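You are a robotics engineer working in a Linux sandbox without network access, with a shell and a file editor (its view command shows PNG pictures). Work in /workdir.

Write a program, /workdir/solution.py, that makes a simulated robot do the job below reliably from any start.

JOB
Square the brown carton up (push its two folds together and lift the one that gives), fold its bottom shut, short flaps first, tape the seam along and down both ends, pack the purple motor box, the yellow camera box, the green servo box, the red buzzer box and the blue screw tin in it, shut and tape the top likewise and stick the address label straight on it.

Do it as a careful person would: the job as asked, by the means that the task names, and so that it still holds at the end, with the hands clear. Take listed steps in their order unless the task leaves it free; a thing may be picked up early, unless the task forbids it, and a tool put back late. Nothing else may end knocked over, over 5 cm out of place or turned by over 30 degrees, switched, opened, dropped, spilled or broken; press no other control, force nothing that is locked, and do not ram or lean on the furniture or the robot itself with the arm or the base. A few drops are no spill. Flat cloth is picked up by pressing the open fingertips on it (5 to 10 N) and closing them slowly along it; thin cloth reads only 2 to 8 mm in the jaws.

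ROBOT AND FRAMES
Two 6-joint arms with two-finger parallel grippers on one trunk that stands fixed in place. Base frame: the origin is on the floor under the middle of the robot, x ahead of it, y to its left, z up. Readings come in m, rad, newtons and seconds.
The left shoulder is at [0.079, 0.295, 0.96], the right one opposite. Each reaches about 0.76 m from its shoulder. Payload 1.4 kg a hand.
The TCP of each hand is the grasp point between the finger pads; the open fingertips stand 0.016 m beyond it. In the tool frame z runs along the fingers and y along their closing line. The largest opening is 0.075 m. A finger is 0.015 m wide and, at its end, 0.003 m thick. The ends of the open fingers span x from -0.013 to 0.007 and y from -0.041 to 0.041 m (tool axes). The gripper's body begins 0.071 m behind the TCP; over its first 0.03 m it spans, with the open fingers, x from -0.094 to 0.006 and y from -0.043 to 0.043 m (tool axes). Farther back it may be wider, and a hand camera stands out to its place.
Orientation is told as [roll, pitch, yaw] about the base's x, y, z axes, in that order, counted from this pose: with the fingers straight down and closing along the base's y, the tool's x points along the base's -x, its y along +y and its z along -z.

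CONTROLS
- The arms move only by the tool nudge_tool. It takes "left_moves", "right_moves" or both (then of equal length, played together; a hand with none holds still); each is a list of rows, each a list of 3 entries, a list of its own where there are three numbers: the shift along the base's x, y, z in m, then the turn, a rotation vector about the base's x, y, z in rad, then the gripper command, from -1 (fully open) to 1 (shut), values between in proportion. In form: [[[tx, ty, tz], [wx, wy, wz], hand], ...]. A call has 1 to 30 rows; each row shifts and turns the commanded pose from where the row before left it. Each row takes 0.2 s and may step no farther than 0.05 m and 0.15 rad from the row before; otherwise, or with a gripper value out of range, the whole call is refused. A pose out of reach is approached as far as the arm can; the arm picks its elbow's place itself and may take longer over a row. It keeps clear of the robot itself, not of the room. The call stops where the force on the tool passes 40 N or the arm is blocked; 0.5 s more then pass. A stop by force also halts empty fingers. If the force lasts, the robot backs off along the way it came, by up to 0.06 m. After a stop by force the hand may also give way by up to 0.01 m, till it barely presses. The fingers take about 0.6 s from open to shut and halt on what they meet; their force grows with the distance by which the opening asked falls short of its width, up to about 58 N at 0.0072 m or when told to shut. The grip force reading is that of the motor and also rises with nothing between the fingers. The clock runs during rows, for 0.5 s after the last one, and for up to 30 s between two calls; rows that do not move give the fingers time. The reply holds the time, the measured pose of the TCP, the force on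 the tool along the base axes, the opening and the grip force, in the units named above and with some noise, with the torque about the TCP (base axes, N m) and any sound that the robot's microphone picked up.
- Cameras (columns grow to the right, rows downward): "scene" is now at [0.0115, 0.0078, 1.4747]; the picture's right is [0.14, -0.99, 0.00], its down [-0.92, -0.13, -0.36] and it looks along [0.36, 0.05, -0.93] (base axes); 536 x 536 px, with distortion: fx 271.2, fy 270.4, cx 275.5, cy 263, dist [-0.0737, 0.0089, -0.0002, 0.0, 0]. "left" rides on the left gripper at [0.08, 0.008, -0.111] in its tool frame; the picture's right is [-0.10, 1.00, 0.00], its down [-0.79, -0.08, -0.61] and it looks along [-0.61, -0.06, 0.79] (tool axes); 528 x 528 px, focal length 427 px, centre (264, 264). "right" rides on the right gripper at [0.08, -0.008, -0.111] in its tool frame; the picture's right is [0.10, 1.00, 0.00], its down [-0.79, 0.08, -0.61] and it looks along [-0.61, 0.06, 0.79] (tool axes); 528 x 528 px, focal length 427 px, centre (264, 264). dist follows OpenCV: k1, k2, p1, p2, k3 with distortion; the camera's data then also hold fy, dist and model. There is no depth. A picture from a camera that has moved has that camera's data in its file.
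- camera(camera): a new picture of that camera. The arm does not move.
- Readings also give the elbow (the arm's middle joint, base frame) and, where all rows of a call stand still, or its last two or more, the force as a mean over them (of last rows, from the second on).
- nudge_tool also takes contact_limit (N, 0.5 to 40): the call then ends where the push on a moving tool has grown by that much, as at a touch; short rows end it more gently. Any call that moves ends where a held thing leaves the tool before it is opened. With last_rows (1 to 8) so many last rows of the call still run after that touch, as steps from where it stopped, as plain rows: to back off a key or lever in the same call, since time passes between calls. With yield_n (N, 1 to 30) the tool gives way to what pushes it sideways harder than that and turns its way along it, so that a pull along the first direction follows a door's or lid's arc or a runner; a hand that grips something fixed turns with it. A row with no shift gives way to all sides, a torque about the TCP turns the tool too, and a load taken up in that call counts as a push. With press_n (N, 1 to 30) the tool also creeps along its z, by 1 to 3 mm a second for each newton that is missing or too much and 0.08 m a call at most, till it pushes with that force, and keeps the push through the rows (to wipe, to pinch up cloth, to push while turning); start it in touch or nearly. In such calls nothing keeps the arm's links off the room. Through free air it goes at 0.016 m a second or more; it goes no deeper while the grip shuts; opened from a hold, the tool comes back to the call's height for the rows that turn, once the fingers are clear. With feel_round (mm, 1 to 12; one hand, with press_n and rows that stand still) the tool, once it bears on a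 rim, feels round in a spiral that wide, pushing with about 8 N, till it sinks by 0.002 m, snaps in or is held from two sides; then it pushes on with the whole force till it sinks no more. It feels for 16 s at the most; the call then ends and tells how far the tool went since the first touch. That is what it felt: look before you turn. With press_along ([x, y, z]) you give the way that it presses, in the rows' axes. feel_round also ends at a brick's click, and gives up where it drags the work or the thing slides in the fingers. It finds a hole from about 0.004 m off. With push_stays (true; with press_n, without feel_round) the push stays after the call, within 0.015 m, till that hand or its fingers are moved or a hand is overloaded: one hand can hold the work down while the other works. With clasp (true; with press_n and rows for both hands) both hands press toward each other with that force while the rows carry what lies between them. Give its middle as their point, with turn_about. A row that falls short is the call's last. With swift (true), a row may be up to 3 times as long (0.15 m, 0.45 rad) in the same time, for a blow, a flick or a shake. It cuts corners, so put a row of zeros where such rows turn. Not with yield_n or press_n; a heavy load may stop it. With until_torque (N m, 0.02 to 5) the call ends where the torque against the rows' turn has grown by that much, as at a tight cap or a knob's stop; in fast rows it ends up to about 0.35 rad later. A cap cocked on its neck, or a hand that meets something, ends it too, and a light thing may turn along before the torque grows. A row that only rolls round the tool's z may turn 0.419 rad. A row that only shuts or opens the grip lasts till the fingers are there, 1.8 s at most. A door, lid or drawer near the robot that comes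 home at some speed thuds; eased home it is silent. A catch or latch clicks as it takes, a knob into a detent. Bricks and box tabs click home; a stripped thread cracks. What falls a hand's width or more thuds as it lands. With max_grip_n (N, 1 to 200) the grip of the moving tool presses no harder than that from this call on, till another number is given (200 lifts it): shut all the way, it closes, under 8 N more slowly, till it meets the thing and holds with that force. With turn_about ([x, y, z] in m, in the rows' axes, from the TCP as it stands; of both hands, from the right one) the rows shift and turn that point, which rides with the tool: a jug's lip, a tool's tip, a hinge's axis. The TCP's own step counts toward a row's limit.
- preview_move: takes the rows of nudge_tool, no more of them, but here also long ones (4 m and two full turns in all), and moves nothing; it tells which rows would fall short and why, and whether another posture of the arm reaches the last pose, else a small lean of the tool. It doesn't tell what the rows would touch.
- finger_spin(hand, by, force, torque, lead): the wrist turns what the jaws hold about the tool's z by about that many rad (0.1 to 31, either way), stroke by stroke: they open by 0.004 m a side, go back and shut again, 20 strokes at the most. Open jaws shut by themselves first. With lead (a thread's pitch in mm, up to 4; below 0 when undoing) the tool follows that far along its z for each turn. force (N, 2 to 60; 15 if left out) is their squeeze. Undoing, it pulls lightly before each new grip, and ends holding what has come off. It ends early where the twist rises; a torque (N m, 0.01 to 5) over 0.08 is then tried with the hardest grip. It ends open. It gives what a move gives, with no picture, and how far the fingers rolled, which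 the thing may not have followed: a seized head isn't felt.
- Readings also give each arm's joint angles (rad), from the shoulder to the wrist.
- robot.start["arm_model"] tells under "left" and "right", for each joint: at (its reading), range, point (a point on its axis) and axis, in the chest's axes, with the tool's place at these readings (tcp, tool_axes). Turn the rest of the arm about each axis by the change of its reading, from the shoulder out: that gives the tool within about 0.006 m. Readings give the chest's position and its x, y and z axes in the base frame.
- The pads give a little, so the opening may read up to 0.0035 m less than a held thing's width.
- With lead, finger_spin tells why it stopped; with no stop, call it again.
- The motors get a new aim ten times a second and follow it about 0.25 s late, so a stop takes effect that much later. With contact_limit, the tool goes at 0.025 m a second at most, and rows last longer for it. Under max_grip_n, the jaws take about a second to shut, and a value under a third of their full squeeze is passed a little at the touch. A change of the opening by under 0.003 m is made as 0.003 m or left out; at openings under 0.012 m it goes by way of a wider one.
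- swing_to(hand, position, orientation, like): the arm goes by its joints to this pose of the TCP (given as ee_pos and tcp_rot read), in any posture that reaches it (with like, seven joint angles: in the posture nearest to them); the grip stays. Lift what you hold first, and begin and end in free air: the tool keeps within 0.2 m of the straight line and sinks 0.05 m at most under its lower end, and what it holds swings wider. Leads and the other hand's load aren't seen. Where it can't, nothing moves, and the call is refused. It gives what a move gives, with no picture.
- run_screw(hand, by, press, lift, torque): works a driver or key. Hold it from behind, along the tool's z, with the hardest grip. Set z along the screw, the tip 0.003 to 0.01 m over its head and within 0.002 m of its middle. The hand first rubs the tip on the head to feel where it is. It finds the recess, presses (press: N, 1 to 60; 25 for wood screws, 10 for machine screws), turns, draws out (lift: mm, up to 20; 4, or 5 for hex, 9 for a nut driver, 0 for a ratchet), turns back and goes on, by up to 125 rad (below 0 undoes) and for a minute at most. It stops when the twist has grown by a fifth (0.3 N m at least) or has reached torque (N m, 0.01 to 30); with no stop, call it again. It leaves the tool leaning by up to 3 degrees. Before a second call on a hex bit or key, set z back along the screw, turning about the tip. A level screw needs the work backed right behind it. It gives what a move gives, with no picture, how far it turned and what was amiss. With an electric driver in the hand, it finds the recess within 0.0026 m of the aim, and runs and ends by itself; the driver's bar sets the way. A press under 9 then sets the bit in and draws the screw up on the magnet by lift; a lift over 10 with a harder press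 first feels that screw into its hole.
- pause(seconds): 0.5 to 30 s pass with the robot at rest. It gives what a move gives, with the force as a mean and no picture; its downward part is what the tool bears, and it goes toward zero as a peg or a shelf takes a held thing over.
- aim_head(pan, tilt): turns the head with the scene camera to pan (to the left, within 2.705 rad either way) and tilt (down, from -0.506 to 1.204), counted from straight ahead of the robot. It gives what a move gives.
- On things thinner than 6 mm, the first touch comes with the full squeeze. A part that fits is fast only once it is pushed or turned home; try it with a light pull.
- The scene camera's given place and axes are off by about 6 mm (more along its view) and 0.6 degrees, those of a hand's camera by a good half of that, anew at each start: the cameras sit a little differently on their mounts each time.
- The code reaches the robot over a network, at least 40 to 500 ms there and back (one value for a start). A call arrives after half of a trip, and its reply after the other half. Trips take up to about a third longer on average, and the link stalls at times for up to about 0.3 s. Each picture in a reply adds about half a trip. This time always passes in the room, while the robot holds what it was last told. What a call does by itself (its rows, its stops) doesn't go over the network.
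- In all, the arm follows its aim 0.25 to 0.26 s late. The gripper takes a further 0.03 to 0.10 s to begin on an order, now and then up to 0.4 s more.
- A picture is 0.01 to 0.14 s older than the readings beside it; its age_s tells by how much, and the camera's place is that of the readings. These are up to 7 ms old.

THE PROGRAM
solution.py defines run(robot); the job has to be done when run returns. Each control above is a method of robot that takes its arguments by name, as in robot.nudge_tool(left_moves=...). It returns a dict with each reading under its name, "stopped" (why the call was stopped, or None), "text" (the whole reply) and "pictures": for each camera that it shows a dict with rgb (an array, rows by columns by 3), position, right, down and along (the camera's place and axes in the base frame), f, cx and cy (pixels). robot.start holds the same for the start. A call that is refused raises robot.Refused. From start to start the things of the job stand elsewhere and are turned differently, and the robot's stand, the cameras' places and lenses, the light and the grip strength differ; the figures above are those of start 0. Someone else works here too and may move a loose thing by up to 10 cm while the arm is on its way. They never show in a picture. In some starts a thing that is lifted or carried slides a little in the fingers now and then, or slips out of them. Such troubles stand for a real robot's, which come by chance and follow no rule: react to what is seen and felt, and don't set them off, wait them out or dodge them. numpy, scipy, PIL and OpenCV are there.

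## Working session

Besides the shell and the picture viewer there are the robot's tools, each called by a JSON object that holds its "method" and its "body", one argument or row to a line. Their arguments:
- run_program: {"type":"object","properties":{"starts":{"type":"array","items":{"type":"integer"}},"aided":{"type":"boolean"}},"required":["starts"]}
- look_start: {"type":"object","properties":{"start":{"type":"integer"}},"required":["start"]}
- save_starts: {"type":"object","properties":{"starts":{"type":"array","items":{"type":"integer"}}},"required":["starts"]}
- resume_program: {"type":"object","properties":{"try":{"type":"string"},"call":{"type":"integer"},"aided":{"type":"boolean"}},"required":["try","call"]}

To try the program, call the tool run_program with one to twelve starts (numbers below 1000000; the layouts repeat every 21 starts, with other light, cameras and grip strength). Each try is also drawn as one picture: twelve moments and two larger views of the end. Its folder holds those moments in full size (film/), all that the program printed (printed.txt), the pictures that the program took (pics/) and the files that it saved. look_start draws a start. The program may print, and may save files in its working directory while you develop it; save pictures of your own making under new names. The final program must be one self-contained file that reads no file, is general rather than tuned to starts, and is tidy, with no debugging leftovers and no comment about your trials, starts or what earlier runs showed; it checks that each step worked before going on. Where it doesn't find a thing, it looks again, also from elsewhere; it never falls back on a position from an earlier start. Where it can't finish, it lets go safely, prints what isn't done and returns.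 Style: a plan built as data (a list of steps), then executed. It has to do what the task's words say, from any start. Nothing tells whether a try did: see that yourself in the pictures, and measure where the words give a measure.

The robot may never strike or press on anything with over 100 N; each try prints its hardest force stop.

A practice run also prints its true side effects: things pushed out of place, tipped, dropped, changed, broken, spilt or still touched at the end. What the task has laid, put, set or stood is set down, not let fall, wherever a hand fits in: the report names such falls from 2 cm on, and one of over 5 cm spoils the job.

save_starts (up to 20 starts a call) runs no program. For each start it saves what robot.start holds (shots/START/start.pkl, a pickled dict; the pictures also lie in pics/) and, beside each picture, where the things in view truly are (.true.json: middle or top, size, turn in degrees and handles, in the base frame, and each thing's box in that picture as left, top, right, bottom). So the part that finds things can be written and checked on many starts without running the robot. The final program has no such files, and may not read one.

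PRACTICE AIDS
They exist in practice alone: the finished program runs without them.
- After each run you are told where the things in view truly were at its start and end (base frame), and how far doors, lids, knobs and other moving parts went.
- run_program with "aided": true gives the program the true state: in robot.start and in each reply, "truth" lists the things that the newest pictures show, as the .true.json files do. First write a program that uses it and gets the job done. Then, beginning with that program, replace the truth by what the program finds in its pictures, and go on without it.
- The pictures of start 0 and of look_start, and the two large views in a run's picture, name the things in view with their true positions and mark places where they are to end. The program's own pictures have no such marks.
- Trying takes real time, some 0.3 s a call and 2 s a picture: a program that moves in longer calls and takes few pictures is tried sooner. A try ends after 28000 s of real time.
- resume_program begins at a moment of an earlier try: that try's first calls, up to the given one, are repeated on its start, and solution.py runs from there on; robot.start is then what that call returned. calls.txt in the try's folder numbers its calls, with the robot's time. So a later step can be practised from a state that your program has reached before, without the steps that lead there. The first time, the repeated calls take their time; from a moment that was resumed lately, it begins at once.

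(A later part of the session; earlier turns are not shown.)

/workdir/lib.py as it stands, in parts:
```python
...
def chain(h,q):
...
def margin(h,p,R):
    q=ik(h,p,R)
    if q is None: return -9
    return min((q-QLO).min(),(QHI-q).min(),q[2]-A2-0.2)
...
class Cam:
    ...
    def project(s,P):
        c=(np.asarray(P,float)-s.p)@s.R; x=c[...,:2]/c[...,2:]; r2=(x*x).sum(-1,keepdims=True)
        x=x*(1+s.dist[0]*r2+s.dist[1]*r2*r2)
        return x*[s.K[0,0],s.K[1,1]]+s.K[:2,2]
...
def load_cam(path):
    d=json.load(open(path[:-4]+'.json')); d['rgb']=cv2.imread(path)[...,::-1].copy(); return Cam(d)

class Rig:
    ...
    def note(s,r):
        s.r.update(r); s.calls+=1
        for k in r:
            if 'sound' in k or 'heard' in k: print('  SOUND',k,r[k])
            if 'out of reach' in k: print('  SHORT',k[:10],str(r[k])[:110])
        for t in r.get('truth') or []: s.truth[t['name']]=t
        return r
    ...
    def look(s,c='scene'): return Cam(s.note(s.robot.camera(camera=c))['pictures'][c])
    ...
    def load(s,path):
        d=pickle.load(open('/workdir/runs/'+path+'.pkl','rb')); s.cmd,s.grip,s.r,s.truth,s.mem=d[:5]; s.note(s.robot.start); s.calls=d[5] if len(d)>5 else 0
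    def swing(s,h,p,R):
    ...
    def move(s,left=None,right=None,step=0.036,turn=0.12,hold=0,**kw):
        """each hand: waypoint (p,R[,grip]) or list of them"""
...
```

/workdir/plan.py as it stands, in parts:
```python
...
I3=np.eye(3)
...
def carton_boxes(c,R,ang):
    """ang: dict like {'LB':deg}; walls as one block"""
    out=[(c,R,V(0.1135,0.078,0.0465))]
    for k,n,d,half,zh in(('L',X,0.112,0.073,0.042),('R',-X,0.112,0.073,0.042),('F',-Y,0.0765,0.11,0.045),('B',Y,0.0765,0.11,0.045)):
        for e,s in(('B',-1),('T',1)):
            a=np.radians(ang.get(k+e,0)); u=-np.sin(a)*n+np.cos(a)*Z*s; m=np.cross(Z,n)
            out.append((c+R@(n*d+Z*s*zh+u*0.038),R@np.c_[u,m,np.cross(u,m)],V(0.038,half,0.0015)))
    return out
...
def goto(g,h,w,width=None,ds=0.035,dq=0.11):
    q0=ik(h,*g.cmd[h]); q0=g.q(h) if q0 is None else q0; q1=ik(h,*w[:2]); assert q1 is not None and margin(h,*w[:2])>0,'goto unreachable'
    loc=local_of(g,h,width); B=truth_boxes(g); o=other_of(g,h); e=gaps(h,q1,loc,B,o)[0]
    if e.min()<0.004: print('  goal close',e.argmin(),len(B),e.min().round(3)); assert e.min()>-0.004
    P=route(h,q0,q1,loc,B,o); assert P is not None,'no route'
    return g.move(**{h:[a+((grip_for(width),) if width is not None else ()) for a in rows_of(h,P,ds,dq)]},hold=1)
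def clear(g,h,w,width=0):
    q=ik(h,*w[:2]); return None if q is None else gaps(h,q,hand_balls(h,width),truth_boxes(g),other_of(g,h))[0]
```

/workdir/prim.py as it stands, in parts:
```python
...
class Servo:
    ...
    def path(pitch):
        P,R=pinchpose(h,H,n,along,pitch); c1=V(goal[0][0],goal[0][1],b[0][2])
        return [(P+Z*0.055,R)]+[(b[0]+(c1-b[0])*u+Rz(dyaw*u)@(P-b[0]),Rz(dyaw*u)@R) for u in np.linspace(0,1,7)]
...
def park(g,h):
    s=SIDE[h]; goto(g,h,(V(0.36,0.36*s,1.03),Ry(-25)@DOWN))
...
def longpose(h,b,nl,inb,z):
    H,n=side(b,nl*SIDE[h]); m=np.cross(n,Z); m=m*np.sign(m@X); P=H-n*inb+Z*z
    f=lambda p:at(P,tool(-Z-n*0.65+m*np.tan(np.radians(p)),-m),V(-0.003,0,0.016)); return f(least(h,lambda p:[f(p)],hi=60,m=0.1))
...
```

View /workdir/v/a.png

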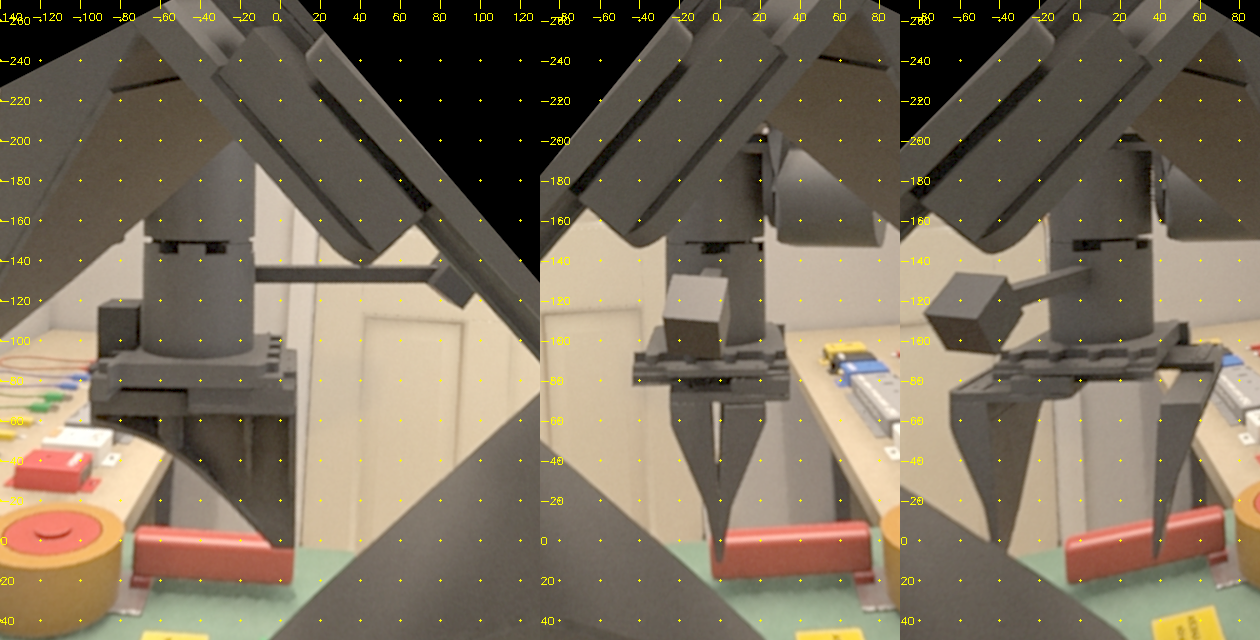

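```bash
cd /workdir && cat > see.py <<'E'
"""see.py [run] cols size sel...: montage of a run's pics; scene pics are cropped to the table. sel: index ranges a:b or globs"""
import sys,glob,cv2,numpy as np,os
a=sys.argv[1:]; run=sorted(glob.glob('/workdir/runs/*'))[-1]
if '_' in a[0] or len(a[0])==3: run=glob.glob('/workdir/runs/'+a.pop(0)+'*')[0]
cols,size=int(a[0]),int(a[1]); P=sorted(glob.glob(run+'/pics/*.png')); F=[]
for s in a[2:]:
    if ':' in s: F+=P[slice(*[int(x) if x else None for x in s.split(':')])]
    else: F+=sorted(glob.glob(f'{run}/pics/{s}.png'))or sorted(glob.glob(f'{run}/{s}.png'))or sorted(glob.glob(f'{run}/{s}'))
ims=[]
for f in F:
    im=cv2.imread(f)
    if 'scene' in os.path.basename(f) and '/pics/' in f: x,y,w=[int(v) for v in os.environ.get('CROP','150,80,250').split(',')]; im=im[y:y+w,x:x+w]
    im=cv2.resize(im,(size,size*im.shape[0]//im.shape[1]),interpolation=cv2.INTER_CUBIC if im.shape[1]<size else cv2.INTER_AREA); im=(255*(im/255.)**float(os.environ.get('GAM',0.7))).astype(np.uint8)
    cv2.putText(im,os.path.basename(f)[:-4],(3,14),0,0.5,(0,255,255),1); ims.append(im)
H=max(i.shape[0] for i in ims); ims=[np.pad(i,((0,H-i.shape[0]),(0,0),(0,0))) for i in ims]; ims+=[ims[0]*0]*(-len(ims)%cols)
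cv2.imwrite('/workdir/v/a.png',np.vstack([np.hstack(ims[i:i+cols]) for i in range(0,len(ims),cols)])); print(run,len(P),'pics')
E
python see.py 3 450 0:3
```

```text
/workdir/runs/051_start4 10 pics
```

View /workdir/v/a.png

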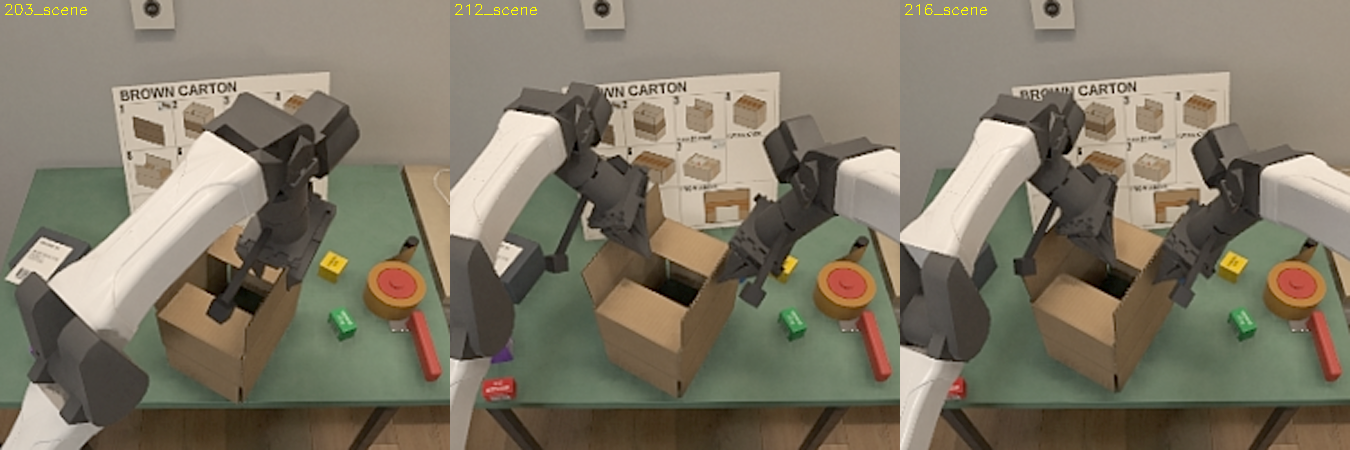

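```bash
cd /workdir && cat > ov.py <<'E'
from prim import *
class G(Rig):
    def __init__(s,path): s.cmd,s.grip,s.r,s.truth,s.mem=pickle.load(open('/workdir/runs/'+path+'.pkl','rb'))[:5]
EDG=[(i,j) for i in range(8) for j in range(i) if bin(i^j).count('1')==1]
SG=np.array([[(i>>k&1)*2-1 for k in range(3)] for i in range(8)])
class View:
    def __init__(s,cam,crop=None,k=4):
        s.cam=cam if isinstance(cam,Cam) else load_cam(cam); s.k=k; x,y,w=crop or (0,0,s.cam.rgb.shape[0]); s.o=V(x,y)
        s.im=(255*(cv2.resize(s.cam.rgb[y:y+w,x:x+w,::-1],None,fx=k,fy=k,interpolation=cv2.INTER_CUBIC)/255.)**0.65).astype(np.uint8)
    def px(s,P): return np.round((s.cam.project(P)-s.o+0.5)*s.k-0.5).astype(np.int32)
    def line(s,P,col=(0,255,255),closed=False): cv2.polylines(s.im,[s.px(np.array(P))],closed,col,1)
    def box(s,b,col=(255,0,255)):
        P=b[0]+(SG*b[2])@b[1].T
        for i,j in EDG: s.line(P[[i,j]],col)
    def hand(s,p,R,w=0):
        for k in(-1,1): s.line(p+np.array([[0.007,k*w/2,-0.07],[0.007,k*w/2,0.016],[-0.013,k*w/2,0.016],[-0.094,k*w/2,-0.06]])@R.T)
        s.box((p+R@V(0.088,0,-0.122),R,V(.011,.011,.011)),(0,255,0))
def out(*v): cv2.imwrite('/workdir/v/a.png',np.hstack([a.im for a in v]))
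E
python - <<'E'
from ov import *
g=G('049_start4/a'); b=box(g); n=Rz(60)@X; r=0.058; vs=[]
for f,a,c in (('212',30,V(0.495,0.022,0.861)),('216',60,V(0.507,0.042,0.861))):
    v=View(f'runs/051_start4/pics/{f}_scene.png',(180,130,170)); a=np.radians(a)
    for h in SIDE:
        w=longpose(h,b,n,r*np.sin(a)-0.004*np.cos(a),r*np.cos(a)+0.002*np.sin(a)); v.hand(*w); print(h,w[0],w[1][:,2],w[1][:,0])
    for B in carton_boxes(c,g.mem['carton'][1],{'BB':-6,'LB':92,'RB':92})[5:8:2]: v.box(B)
    vs.append(v)
out(*vs)
E
```

```text
left [0.5058 0.0562 0.969 ] [ 0.071  -0.6266 -0.7761] [-0.9026  0.2908 -0.3174]
right [ 0.4511 -0.0486  0.9709] [ 0.2759  0.47   -0.8384] [-0.8623  0.5063  0.    ]
left [0.4952 0.0364 0.9489] [ 0.0153 -0.6076 -0.7941] [-0.9053  0.3288 -0.269 ]
right [ 0.4626 -0.0291  0.9504] [ 0.2759  0.47   -0.8384] [-0.8623  0.5063  0.    ]
```

View /workdir/v/a.png

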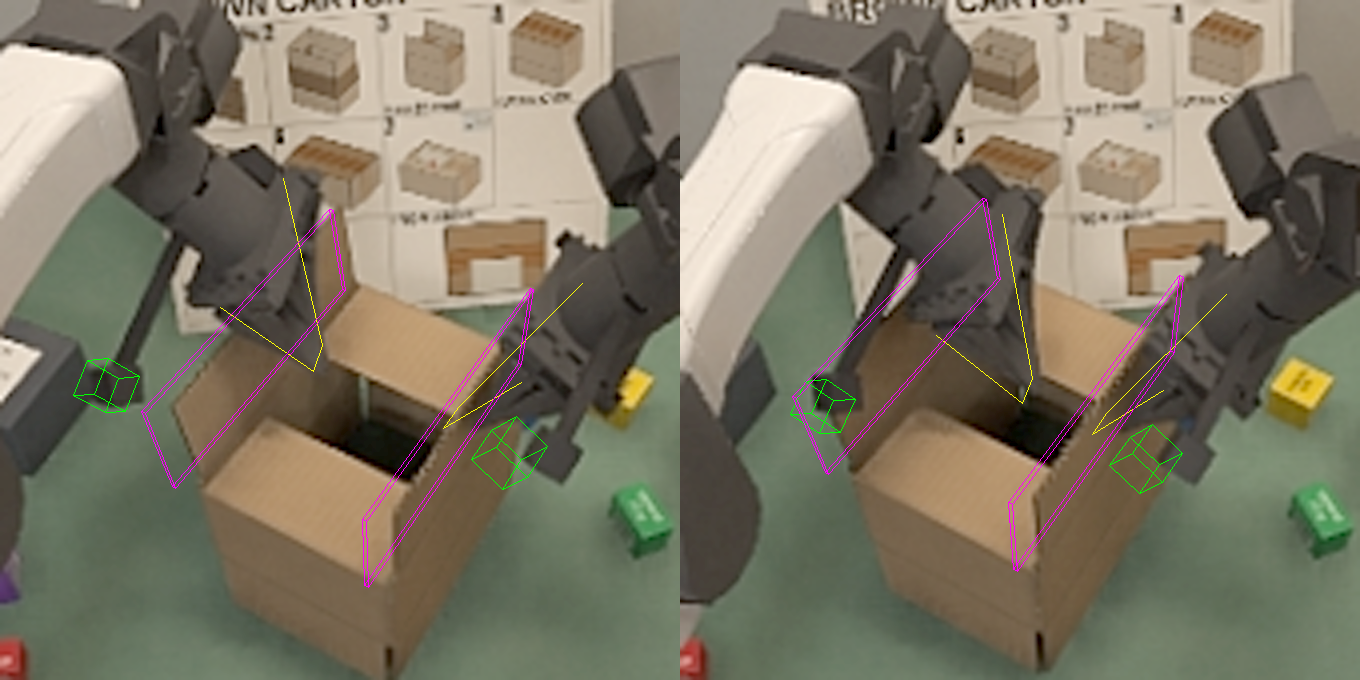

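```bash
cd /workdir
cat > pnp.py <<'E'
from ov import *
from scipy.optimize import least_squares
def corners(t):
    s=np.array(t['size'])/2
    if 'tin' in t['name']: a=np.arange(48)*np.pi/24; P=np.array([(s[0]*np.cos(k),s[0]*np.sin(k),z) for k in a for z in(-s[2],s[2])])
    else: P=SG*s
    return np.array(t['centre'])+P@Rz(t['yaw']).T
def usable(t): return 'box' in t and (t['name'].split()[0] in('purple','yellow','green','blue','address') or t['name']=='red buzzer box')
def moved(cam,x):
    c=Cam.__new__(Cam); c.__dict__.update(cam.__dict__); c.p=cam.p+x[:3]; c.R=rv(x[3:6])@cam.R; return c
def boxres(cam,T):
    out=[]; n=cam.rgb.shape[0] if cam.rgb is not None else 528
    for t in T:
        uv=cam.project(corners(t)); b=np.array(t['box'],float); r=np.r_[uv.min(0),uv.max(0)]-b-V(0,0,-1,-1)*0-V(0,0,0,0)
        out.append(r*((b>1)&(b<n-2)))
    return np.concatenate(out)
def solve(cam,T):
    T=[t for t in T if usable(t)]
    if len(T)<2: return None
    s=least_squares(lambda x:np.r_[boxres(moved(cam,x),T),x[:3]/0.03,x[3:]/0.1],np.zeros(6),loss='cauchy',f_scale=1.0,x_scale=[.01]*3+[.03]*3); return s.x,boxres(moved(cam,s.x),T)
if __name__=='__main__':
    for s in range(21):
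        o=f'{s:2d} '
        for c in('scene','left','right'):
            cam=load_cam(f'shots/{s}/pics/000_{c}.png'); r=solve(cam,json.load(open(f'shots/{s}/pics/000_{c}.true.json'))['things'])
            if r is None: o+=f'| {c[0]} -'; continue
            o+=f"| {c[0]} n{len(r[1])//4} {(r[0][:3]*1000).round().astype(int)} {np.degrees(r[0][3:]).round(1)} {np.median(abs(r[1])):.1f}"
        print(o)
E
python pnp.py
```

```text
 0 | s n6 [  5 -14   0] [ 0.2 -0.  -0.3] 0.3| l n3 [-2  4  2] [-1.4 -0.2 -2.1] 0.1| r n2 [ -6 -16   7] [ 0.3 -3.5 -0. ] 0.1
 1 | s n6 [-4 -3 -1] [-0.5 -0.1 -0.6] 0.3| l n3 [18  0 27] [-2.5  4.2  2.7] 0.5| r n2 [ 1 -1 14] [0.5 1.8 0.6] 0.2
 2 | s n6 [-1  1 -7] [-0.7 -0.1 -0.5] 0.4| l n2 [  2 -20  -2] [ 1.5  1.1 -1.4] 0.3| r n2 [ 1 -1  6] [ 0.5  0.5 -0.6] 0.1
 3 | s n5 [-10  16 -19] [-1.4 -1.   0.2] 0.5| l -| r n3 [ 6 -6 20] [0.3 3.2 2.3] 0.1
 4 | s n5 [-6  1  8] [ 1.   0.5 -0.1] 0.2| l n4 [ -1 -13  10] [1.7 1.2 1.7] 0.5| r -
 5 | s n6 [6 7 7] [-0.4  0.8 -0.5] 0.2| l n2 [1 0 0] [-0.3 -2.9  0.7] 0.1| r -
 6 | s n6 [-11   4  -3] [-0.1 -0.2  0.2] 0.3| l n3 [  5 -11  -5] [-0.  -0.6  4.5] 0.2| r n2 [-4  1 10] [-1.2 -1.2 -1.1] 0.3
 7 | s n6 [-4  5  2] [ 0.3 -0.1  0. ] 0.2| l n2 [-12  -7   8] [ 1.4 -1.3  2.1] 0.3| r -
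 8 | s n5 [-2 -9  6] [ 0.8  0.6 -0.4] 0.2| l n3 [-22  13 -33] [ 2.6 -3.6 -3. ] 0.2| r n2 [-3 -9 15] [0.2 1.  3.4] 0.1
 9 | s n6 [-8  6  6] [-0.5  0.6  0.5] 0.2| l n3 [-9 -1 -4] [ 2.1 -1.9  0.1] 0.4| r -
10 | s n6 [-4  3  5] [ 0.1 -0.8 -0.4] 0.4| l n3 [10 -2 18] [ 1.2  2.5 -0.8] 0.4| r n3 [  6 -15   9] [-0.6  1.8  2.7] 0.2
11 | s n4 [6 3 0] [-0.3  0.  -0. ] 0.4| l n3 [-30  -7   5] [-1.8 -3.6  3.2] 25.4| r n4 [16  4  4] [-5.3  2.1  2.4] 0.6
12 | s n5 [-4  1 11] [-0.4  0.  -0.9] 0.2| l n3 [-1  9  0] [-1.9 -1.9 -3.6] 0.9| r n3 [  9 -10  13] [-0.2  1.6  2.6] 0.5
13 | s n6 [-9 -8  2] [0.5 0.2 0.5] 0.4| l n3 [-3 -7 -3] [-0.4  0.3  1.2] 0.2| r -
14 | s n5 [-7 -3 -7] [-0.3  0.1 -0.1] 0.4| l n4 [-10  -3   5] [ 1.2 -1.2  0.1] 0.2| r n3 [2 2 2] [-2. -0.  1.] 0.4
15 | s n5 [ 1  3 -5] [-0.4 -0.5 -0.1] 0.3| l n4 [-1 -2  5] [-1.2 -1.5 -0. ] 0.3| r n3 [10 -9  6] [-2.8  1.7  5.1] 0.3
16 | s n6 [11 -4  8] [-0.2  0.8 -0.1] 0.2| l n2 [ 3  2 -7] [-5.2 -2.2  6.4] 0.1| r n2 [-2  7 18] [ 2.2  0.8 -1.4] 0.2
17 | s n6 [ 8 -5 -7] [-0.1  0.8  0.3] 0.4| l n2 [  2 -24  16] [ 2.2 -0.2  1.2] 0.4| r n2 [8 3 8] [ 0.8  1.2 -1.6] 0.1
18 | s n6 [ 7 -3  5] [ 0.5  0.3 -0.1] 0.3| l n3 [  5 -21 -21] [-2.2  1.5  3.1] 9.2| r n2 [ 14 -14  16] [1.7 3.6 0.7] 0.2
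19 | s n6 [ 3 -1 -1] [ 0.6 -0.2 -0. ] 0.3| l n3 [11 27  3] [-5.5  2.6  2.6] 0.1| r n2 [17 12 17] [ 1.6  5.  -4.4] 0.0
20 | s n6 [-5  5  5] [-0.3  0.3 -0. ] 0.2| l n3 [ 5 10  5] [-0.8  0.3 -0.7] 0.5| r n2 [8 6 8] [1.5 0.5 0.3] 0.6
```

```bash
cd /workdir && cat > solution.py <<'E'
import sys; sys.path.insert(0,'/workdir')
from prim import *
def run(robot):
    g=Rig(robot); g.note(robot.aim_head(pan=0,tilt=1.0)); rng=np.random.default_rng(1); D=[]
    g.mem['carton']=(V(0.5,0.05,0.6),I3); g.mem['board']=0.72
    for h in SIDE: park(g,h)
    c=g.look(); D.append(('scene',c,g.r['truth'],None,None))
    items=np.array([t['centre'] for n,t in g.truth.items() if n.split()[0] in('purple','yellow','green','blue','address') or n=='red buzzer box'])
    for h in SIDE:
        n=0
        while n<20:
            q=rng.uniform(QLO+0.1,QHI-0.1); p,R=fk(h,q)
            if not(0.28<p[0]<0.6 and 0.84<p[2]<1.08 and -0.15<p[1]*SIDE[h]<0.42 and R[2,2]<-0.5 and margin(h,p,R)>0.1) or np.abs(ik(h,p,R)-q).max()>1e-3: continue
            a=R@CAMA[h]; d=items-(p+R@CAMP[h]); d/=np.linalg.norm(d,axis=1)[:,None]
            if (d@a>np.cos(0.48)).sum()<3 or clear(g,h,(p,R),0.075).min()<0.03: continue
            n+=1; q0=g.q(h); goto(g,h,(p,R),0.075); g.hand(h,0.075,hold=1); c=g.look(h); D.append((h,c,g.r['truth'],g.q(h),dict(g.r,pictures=None,qc=q,q0=q0)))
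            if n%4==0:
                dq=rng.choice([-0.06,0.06],6); g.move(**{h:[fk(h,q+dq),(p,R)]},hold=2); c=g.look(h); D.append((h,c,g.r['truth'],g.q(h),dict(g.r,pictures=None,qc=q,q0=q+dq)))
        park(g,h)
    pickle.dump((D,robot.start['arm_model']),open('cal.pkl','wb'))
E
```

```text
(no output)
```

{"method": "run_program", "body": {
  "starts": [4],
  "aided": true
}}

```text
start 4: the program ran to its end; ended at 226 s after 148 calls; force stops 0; side effects: none; picture: runs/052_start4/film.png
truly, at the start (base frame, m): brown carton middle [0.453, 0.122, 0.742], turned -90.0 degrees; purple motor box middle [0.457, 0.342, 0.764], turned 11.0 degrees; brown carton inside top [0.414, 0.122, 0.818], turned -90.0 degrees; yellow camera box middle [0.638, -0.199, 0.758], turned -35.0 degrees; green servo box middle [0.503, -0.2, 0.757], turned -158.0 degrees; red buzzer box middle [0.374, 0.324, 0.753], turned 97.0 degrees; blue screw tin middle [0.631, -0.108, 0.756], turned -2.0 degrees; address label middle [0.608, 0.371, 0.815], turned -114.0 degrees; brown carton left bottom flap middle [0.373, 0.157, 0.748], turned to 0.0 degrees (shut 90.0, open 0.0); brown carton front bottom flap middle [0.37, 0.122, 0.742], turned to 0.0 degrees (shut 90.0, open 0.0); brown carton left wall middle [0.453, 0.157, 0.748], turned to 2.0 degrees (shut 90.0, open 0.0); brown carton left top flap middle [0.533, 0.158, 0.748], turned to 0.0 degrees (shut 90.0, open 0.0); red tape gun middle [0.534, -0.318, 0.769], turned 3.0 degrees; brown carton front top flap middle [0.537, 0.122, 0.742], turned to 0.0 degrees (shut 90.0, open 0.0); brown carton back bottom flap middle [0.37, -0.028, 0.751], turned to 0.0 degrees (shut 90.0, open 0.0); brown carton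 back wall middle [0.454, -0.028, 0.751], turned to 178.0 degrees (shut 90.0, open 0.0)
truly, at the end (base frame, m): purple motor box middle [0.457, 0.342, 0.764], turned 11.0 degrees; brown carton inside top [0.414, 0.122, 0.818], turned -90.0 degrees; yellow camera box middle [0.638, -0.199, 0.758], turned -35.0 degrees; green servo box middle [0.503, -0.2, 0.757], turned -158.0 degrees; red buzzer box middle [0.374, 0.324, 0.753], turned 97.0 degrees; blue screw tin middle [0.631, -0.108, 0.756], turned -2.0 degrees; address label middle [0.608, 0.371, 0.815], turned -114.0 degrees; red tape gun middle [0.534, -0.318, 0.769], turned 3.0 degrees; brown carton left bottom flap middle [0.373, 0.157, 0.748], turned to 0.0 degrees (shut 90.0, open 0.0); brown carton left wall middle [0.453, 0.157, 0.748], turned to 2.0 degrees (shut 90.0, open 0.0); brown carton front bottom flap middle [0.37, 0.122, 0.742], turned to 0.0 degrees (shut 90.0, open 0.0); label feeder middle [0.632, 0.36, 0.777], turned -114.0 degrees; brown carton left top flap middle [0.533, 0.158, 0.748], turned to 0.0 degrees (shut 90.0, open 0.0); brown carton front top flap middle [0.537, 0.122, 0.742], turned to 0.0 degrees (shut 90.0, open 0.0); brown carton right wall middle [0.454, -0.063, 0.744], turned to 2.0 degrees (shut 90.0, open 0.0); brown carton back bottom flap middle [0.37, -0.028, 0.751], turned to 0.0 degrees (shut 90.0, open 0.0)
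truly, parts that move: brown carton left bottom flap turns from 90 (shut) to 0 (open) degrees: 0 at the start, 0 to 0 on the way, 0 at the end; brown carton front bottom flap turns from 90 (shut) to 0 (open) degrees: 0 at the start, 0 to 0 on the way, 0 at the end; brown carton left wall turns from 90 (shut) to 0 (open) degrees: 2 at the start, 2 to 2 on the way, 2 at the end; brown carton left top flap turns from 90 (shut) to 0 (open) degrees: 0 at the start, 0 to 0 on the way, 0 at the end; brown carton front top flap turns from 90 (shut) to 0 (open) degrees: 0 at the start, 0 to 0 on the way, 0 at the end; brown carton back bottom flap turns from 90 (shut) to 0 (open) degrees: 0 at the start, 0 to 0 on the way, 0 at the end; brown carton back wall turns from 90 (shut) to 0 (open) degrees: 178 at the start, 178 to 178 on the way, 178 at the end; brown carton right wall turns from 90 (shut) to 0 (open) degrees: 2 at the start, 2 to 2 on the way, 2 at the end
```

```bash
cd /workdir && cat > t8.py <<'E'
from pnp import *
import sys
D,AM=pickle.load(open(sys.argv[1] if len(sys.argv)>1 else 'runs/052_start4/cal.pkl','rb'))
def grav(h,q):
    P,A,p,R=chain(h,q); pts=[(P[1]+P[2])/2,(P[2]+P[3])/2,P[3],P[4],p-0.12*R[:,2]-0.044*R[:,0]]; ms=[1.2,0.9,0.4,0.4,0.7]; first=[1,2,3,4,5]
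    return np.array([sum(m*np.cross(c-P[j],-9.81*Z)@A[j] for c,m,f in zip(pts,ms,first) if f>=j) for j in range(6)])
def camat(h,d,qt,mount):
    p0,R0=fk(h,d[3]); p,R=fk(h,qt); c=Cam.__new__(Cam); c.__dict__.update(d[1].__dict__)
    c.p=p+R@(R0.T@(d[1].p-p0)+mount[:3]); c.R=R@rv(mount[3:])@R0.T@d[1].R; return c
if __name__=='__main__':
  for h in SIDE:
    E=[d for d in D if d[0]==h]; T=[[t for t in d[2] if usable(t)] for d in E]; G_=[grav(h,d[3]) for d in E]; S=[np.sign(d[3]-d[4]['q0']) for d in E]
    print(h,'fk-vs-read mm',np.abs([fk(h,d[3])[0]-d[4][h+'_ee_pos'] for d in E]).max()*1000)
    for name,use in (('none',[]),('offset',[0]),('off+grav',[0,1]),('off+grav+sgn g',[0,1,2]),('off+grav+dir',[0,1,3]),('all',[0,1,2,3]),('off+grav+scale',[0,1,4]),('off+grav+sin',[0,1,5,6])):
        def res(x):
            out=[]
            for d,t,g,s in zip(E,T,G_,S):
                F=[np.ones(6),g,np.tanh(g/0.05),s,d[3]-V(0,0.3,1.3,1,1.57,0),np.sin(2*d[3]),np.cos(2*d[3])]; qt=d[3]+sum(x[6+6*i:12+6*i]*F[k] for i,k in enumerate(use))
                if t: out.append(boxres(camat(h,d,qt,x[:6]),t))
            return np.r_[np.concatenate(out),x[:3]/0.004,x[3:6]/0.007,x[6:]/0.05]
        x=np.zeros(6+6*len(use))
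        for fs in(8,1.5): x=least_squares(res,x,loss='cauchy',f_scale=fs,x_scale=0.01).x
        r=res(x)[:-len(x)]; r=abs(r[r!=0]); print(f'{name:16s} med {np.median(r):.2f} p80 {np.percentile(r,80):.2f} mount',(x[:6]*1000).round(1),'|',' | '.join(str((x[6+6*i:12+6*i]*1000).round().astype(int)) for i in range(len(use))))
E
python t8.py
```

```text
left fk-vs-read mm 0.5305704133617972Traceback (most recent call last):
  File "/workdir/t8.py", line 22, in <module>
    for fs in(8,1.5): x=least_squares(res,x,loss='cauchy',f_scale=fs,x_scale=0.01).x
                        ~~~~~~~~~~~~~^^^^^^^^^^^^^^^^^^^^^^^^^^^^^^^^^^^^^^^^^^^^^
    return func(*args, **kwargs)
    vector_fun = VectorFunction(
        fun_wrapped,
    ...<6 lines>...
        workers=workers
    )
    self._update_fun()
    ~~~~~~~~~~~~~~~~^^
    self.f = self.fun_wrapped(xp_copy(self.x))
             ~~~~~~~~~~~~~~~~^^^^^^^^^^^^^^^^^
    return np.atleast_1d(self.fun(x))
                         ~~~~~~~~^^^
    return self.f(x, *self.args, **self.kwargs)
           ~~~~~~^^^^^^^^^^^^^^^^^^^^^^^^^^^^^^
  File "/workdir/t8.py", line 20, in res
    return np.r_[np.concatenate(out),x[:3]/0.004,x[3:6]/0.007,x[6:]/0.05]
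                 ~~~~~~~~~~~~~~^^^^^
ValueError: need at least one array to concatenate
```

```bash
cd /workdir && python - <<'E'
from pnp import *
D,AM=pickle.load(open('runs/052_start4/cal.pkl','rb'))
print(D[3][2][:3]); print([k for k in D[3][4]]); print(D[3][4]['text'][:900])
E
python see.py 6 250 1:25
```

```text
[{'name': 'brown carton', 'centre': [0.453, 0.122, 0.742], 'size': [0.22, 0.091, 0.004], 'yaw': -90.0, 'tilt': 0, 'foot_top_z': [0.74, 0.743]}, {'name': 'purple motor box', 'centre': [0.457, 0.342, 0.764], 'size': [0.045, 0.045, 0.048], 'yaw': 11.0, 'tilt': 0, 'foot_top_z': [0.74, 0.788]}, {'name': 'brown carton inside', 'top': [0.414, 0.122, 0.818], 'size': [0.208, 0.138], 'yaw': -90.0}]
['stopped', 'text', 'clock', 'left_ee_pos', 'left_tcp_rot', 'left_ft_force', 'left_ft_torque', 'left_opening', 'left_grasp_force', 'left_joint angles', 'left_elbow', 'right_ee_pos', 'right_tcp_rot', 'right_ft_force', 'right_ft_torque', 'right_opening', 'right_grasp_force', 'right_joint angles', 'right_elbow', 'chest position', 'chest axes', 'head pan, tilt', 'truth', 'pictures', 'arm_model', "left joints allow a turn about the tool's z of", "right joints allow a turn about the tool's z of", 'taken', 'left_mean force', 'right_mean force', 'qc', 'q0']
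taken
/workdir/runs/052_start4 54 pics
```

View /workdir/v/a.png

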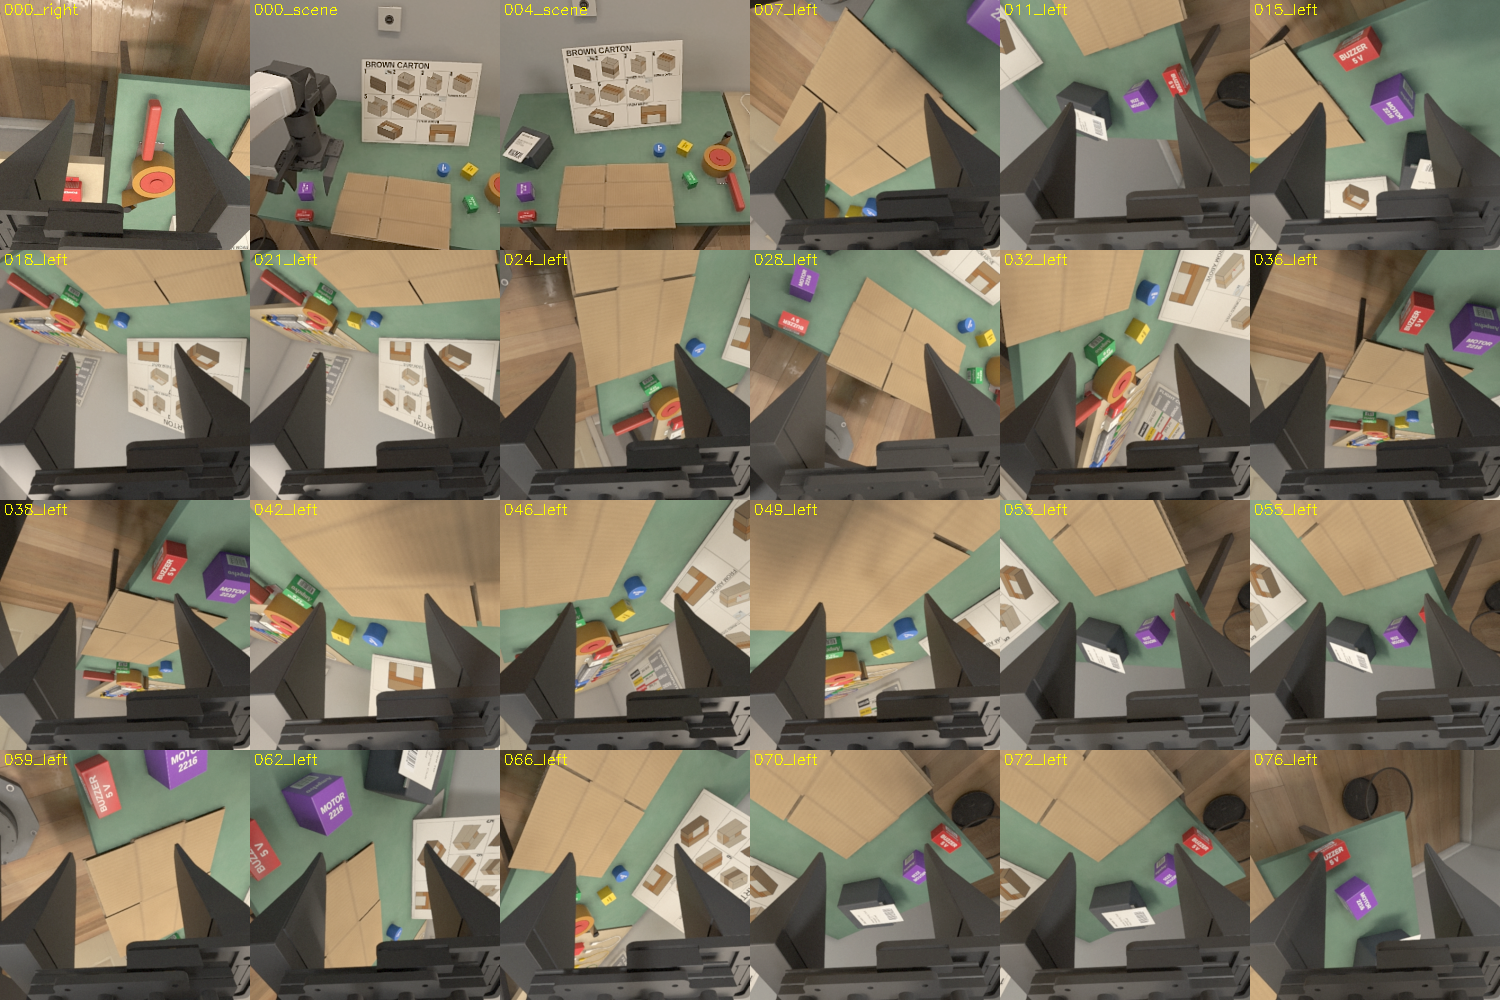

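```bash
cd /workdir && cat > t9.py <<'E'
from pnp import *
st_={}
for s in range(21):
    for c in('scene','left','right'):
        im=cv2.imread(f'shots/{s}/pics/000_{c}.png'); hsv=cv2.cvtColor(im,cv2.COLOR_BGR2HSV_FULL).astype(float)
        for t in json.load(open(f'shots/{s}/pics/000_{c}.true.json'))['things']:
            if 'box' not in t or not(usable(t) or t['name'].endswith('back wall')): continue
            x0,y0,x1,y1=t['box']; w,h=x1-x0,y1-y0
            if min(w,h)<10: continue
            P=hsv[y0+h//4:y1-h//4,x0+w//4:x1-w//4].reshape(-1,3); P=P[P[:,1]>=np.median(P[:,1])]
            st_.setdefault(t['name'],[]).append(np.median(np.c_[(P[:,0]*360/256+30)%360-30,P[:,1:]],0))
        if c=='scene':
            cam=load_cam(f'shots/{s}/pics/000_{c}.png'); u=cam.project(np.array([[x,y,0.74] for x in np.arange(0.38,0.6,0.02) for y in np.arange(-0.35,0.4,0.02)])).astype(int); P=hsv[u[:,1],u[:,0]]; P[:,0]*=360/256; P=P[(P[:,0]>80)&(P[:,0]<190)]
            st_.setdefault('table',[]).append(np.median(P,0))
for n,v in st_.items(): print(n,len(v),*[np.percentile(np.array(v)[:,k],[3,15,50,85,97]).round().astype(int) for k in range(3)])
E
python t9.py
```

```text
purple motor box 35 [271 274 278 283 285] [101 152 162 169 173] [ 65  83 112 130 173]
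yellow camera box 33 [44 46 48 51 55] [161 184 211 235 246] [ 80 122 170 208 241]
green servo box 38 [124 128 132 136 139] [ 87 125 148 165 179] [ 65 115 156 183 197]
red buzzer box 37 [0 0 1 3 4] [165 186 192 206 214] [ 76 128 152 185 221]
blue screw tin 25 [213 215 217 219 221] [144 159 165 179 182] [ 65  79 124 183 202]
address label 37 [ 22  27  35  54 170] [  9  13  34  52 100] [ 43  89 198 234 252]
table 21 [ 94 101 111 124 138] [52 55 58 63 68] [ 87  92 104 119 132]
brown carton back wall 34 [28 30 32 34 37] [105 114 124 133 140] [120 146 176 193 220]
blue parts dish 2 [-9223372036854775808 -9223372036854775808 -9223372036854775808 -9223372036854775808 -9223372036854775808] [-9223372036854775808 -9223372036854775808 -9223372036854775808 -9223372036854775808 -9223372036854775808] [-9223372036854775808 -9223372036854775808 -9223372036854775808 -9223372036854775808 -9223372036854775808]
numpy/_core/fromnumeric.py:3860: RuntimeWarning: Mean of empty slice.
  return _methods._mean(a, axis=axis, dtype=dtype,
numpy/_core/_methods.py:144: RuntimeWarning: invalid value encountered in scalar divide
  ret = ret.dtype.type(ret / rcount)
numpy/_core/_methods.py:136: RuntimeWarning: invalid value encountered in divide
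  ret = um.true_divide(
/workdir/t9.py:15: RuntimeWarning: invalid value encountered in cast
  for n,v in st_.items(): print(n,len(v),*[np.percentile(np.array(v)[:,k],[3,15,50,85,97]).round().astype(int) for k in range(3)])
```

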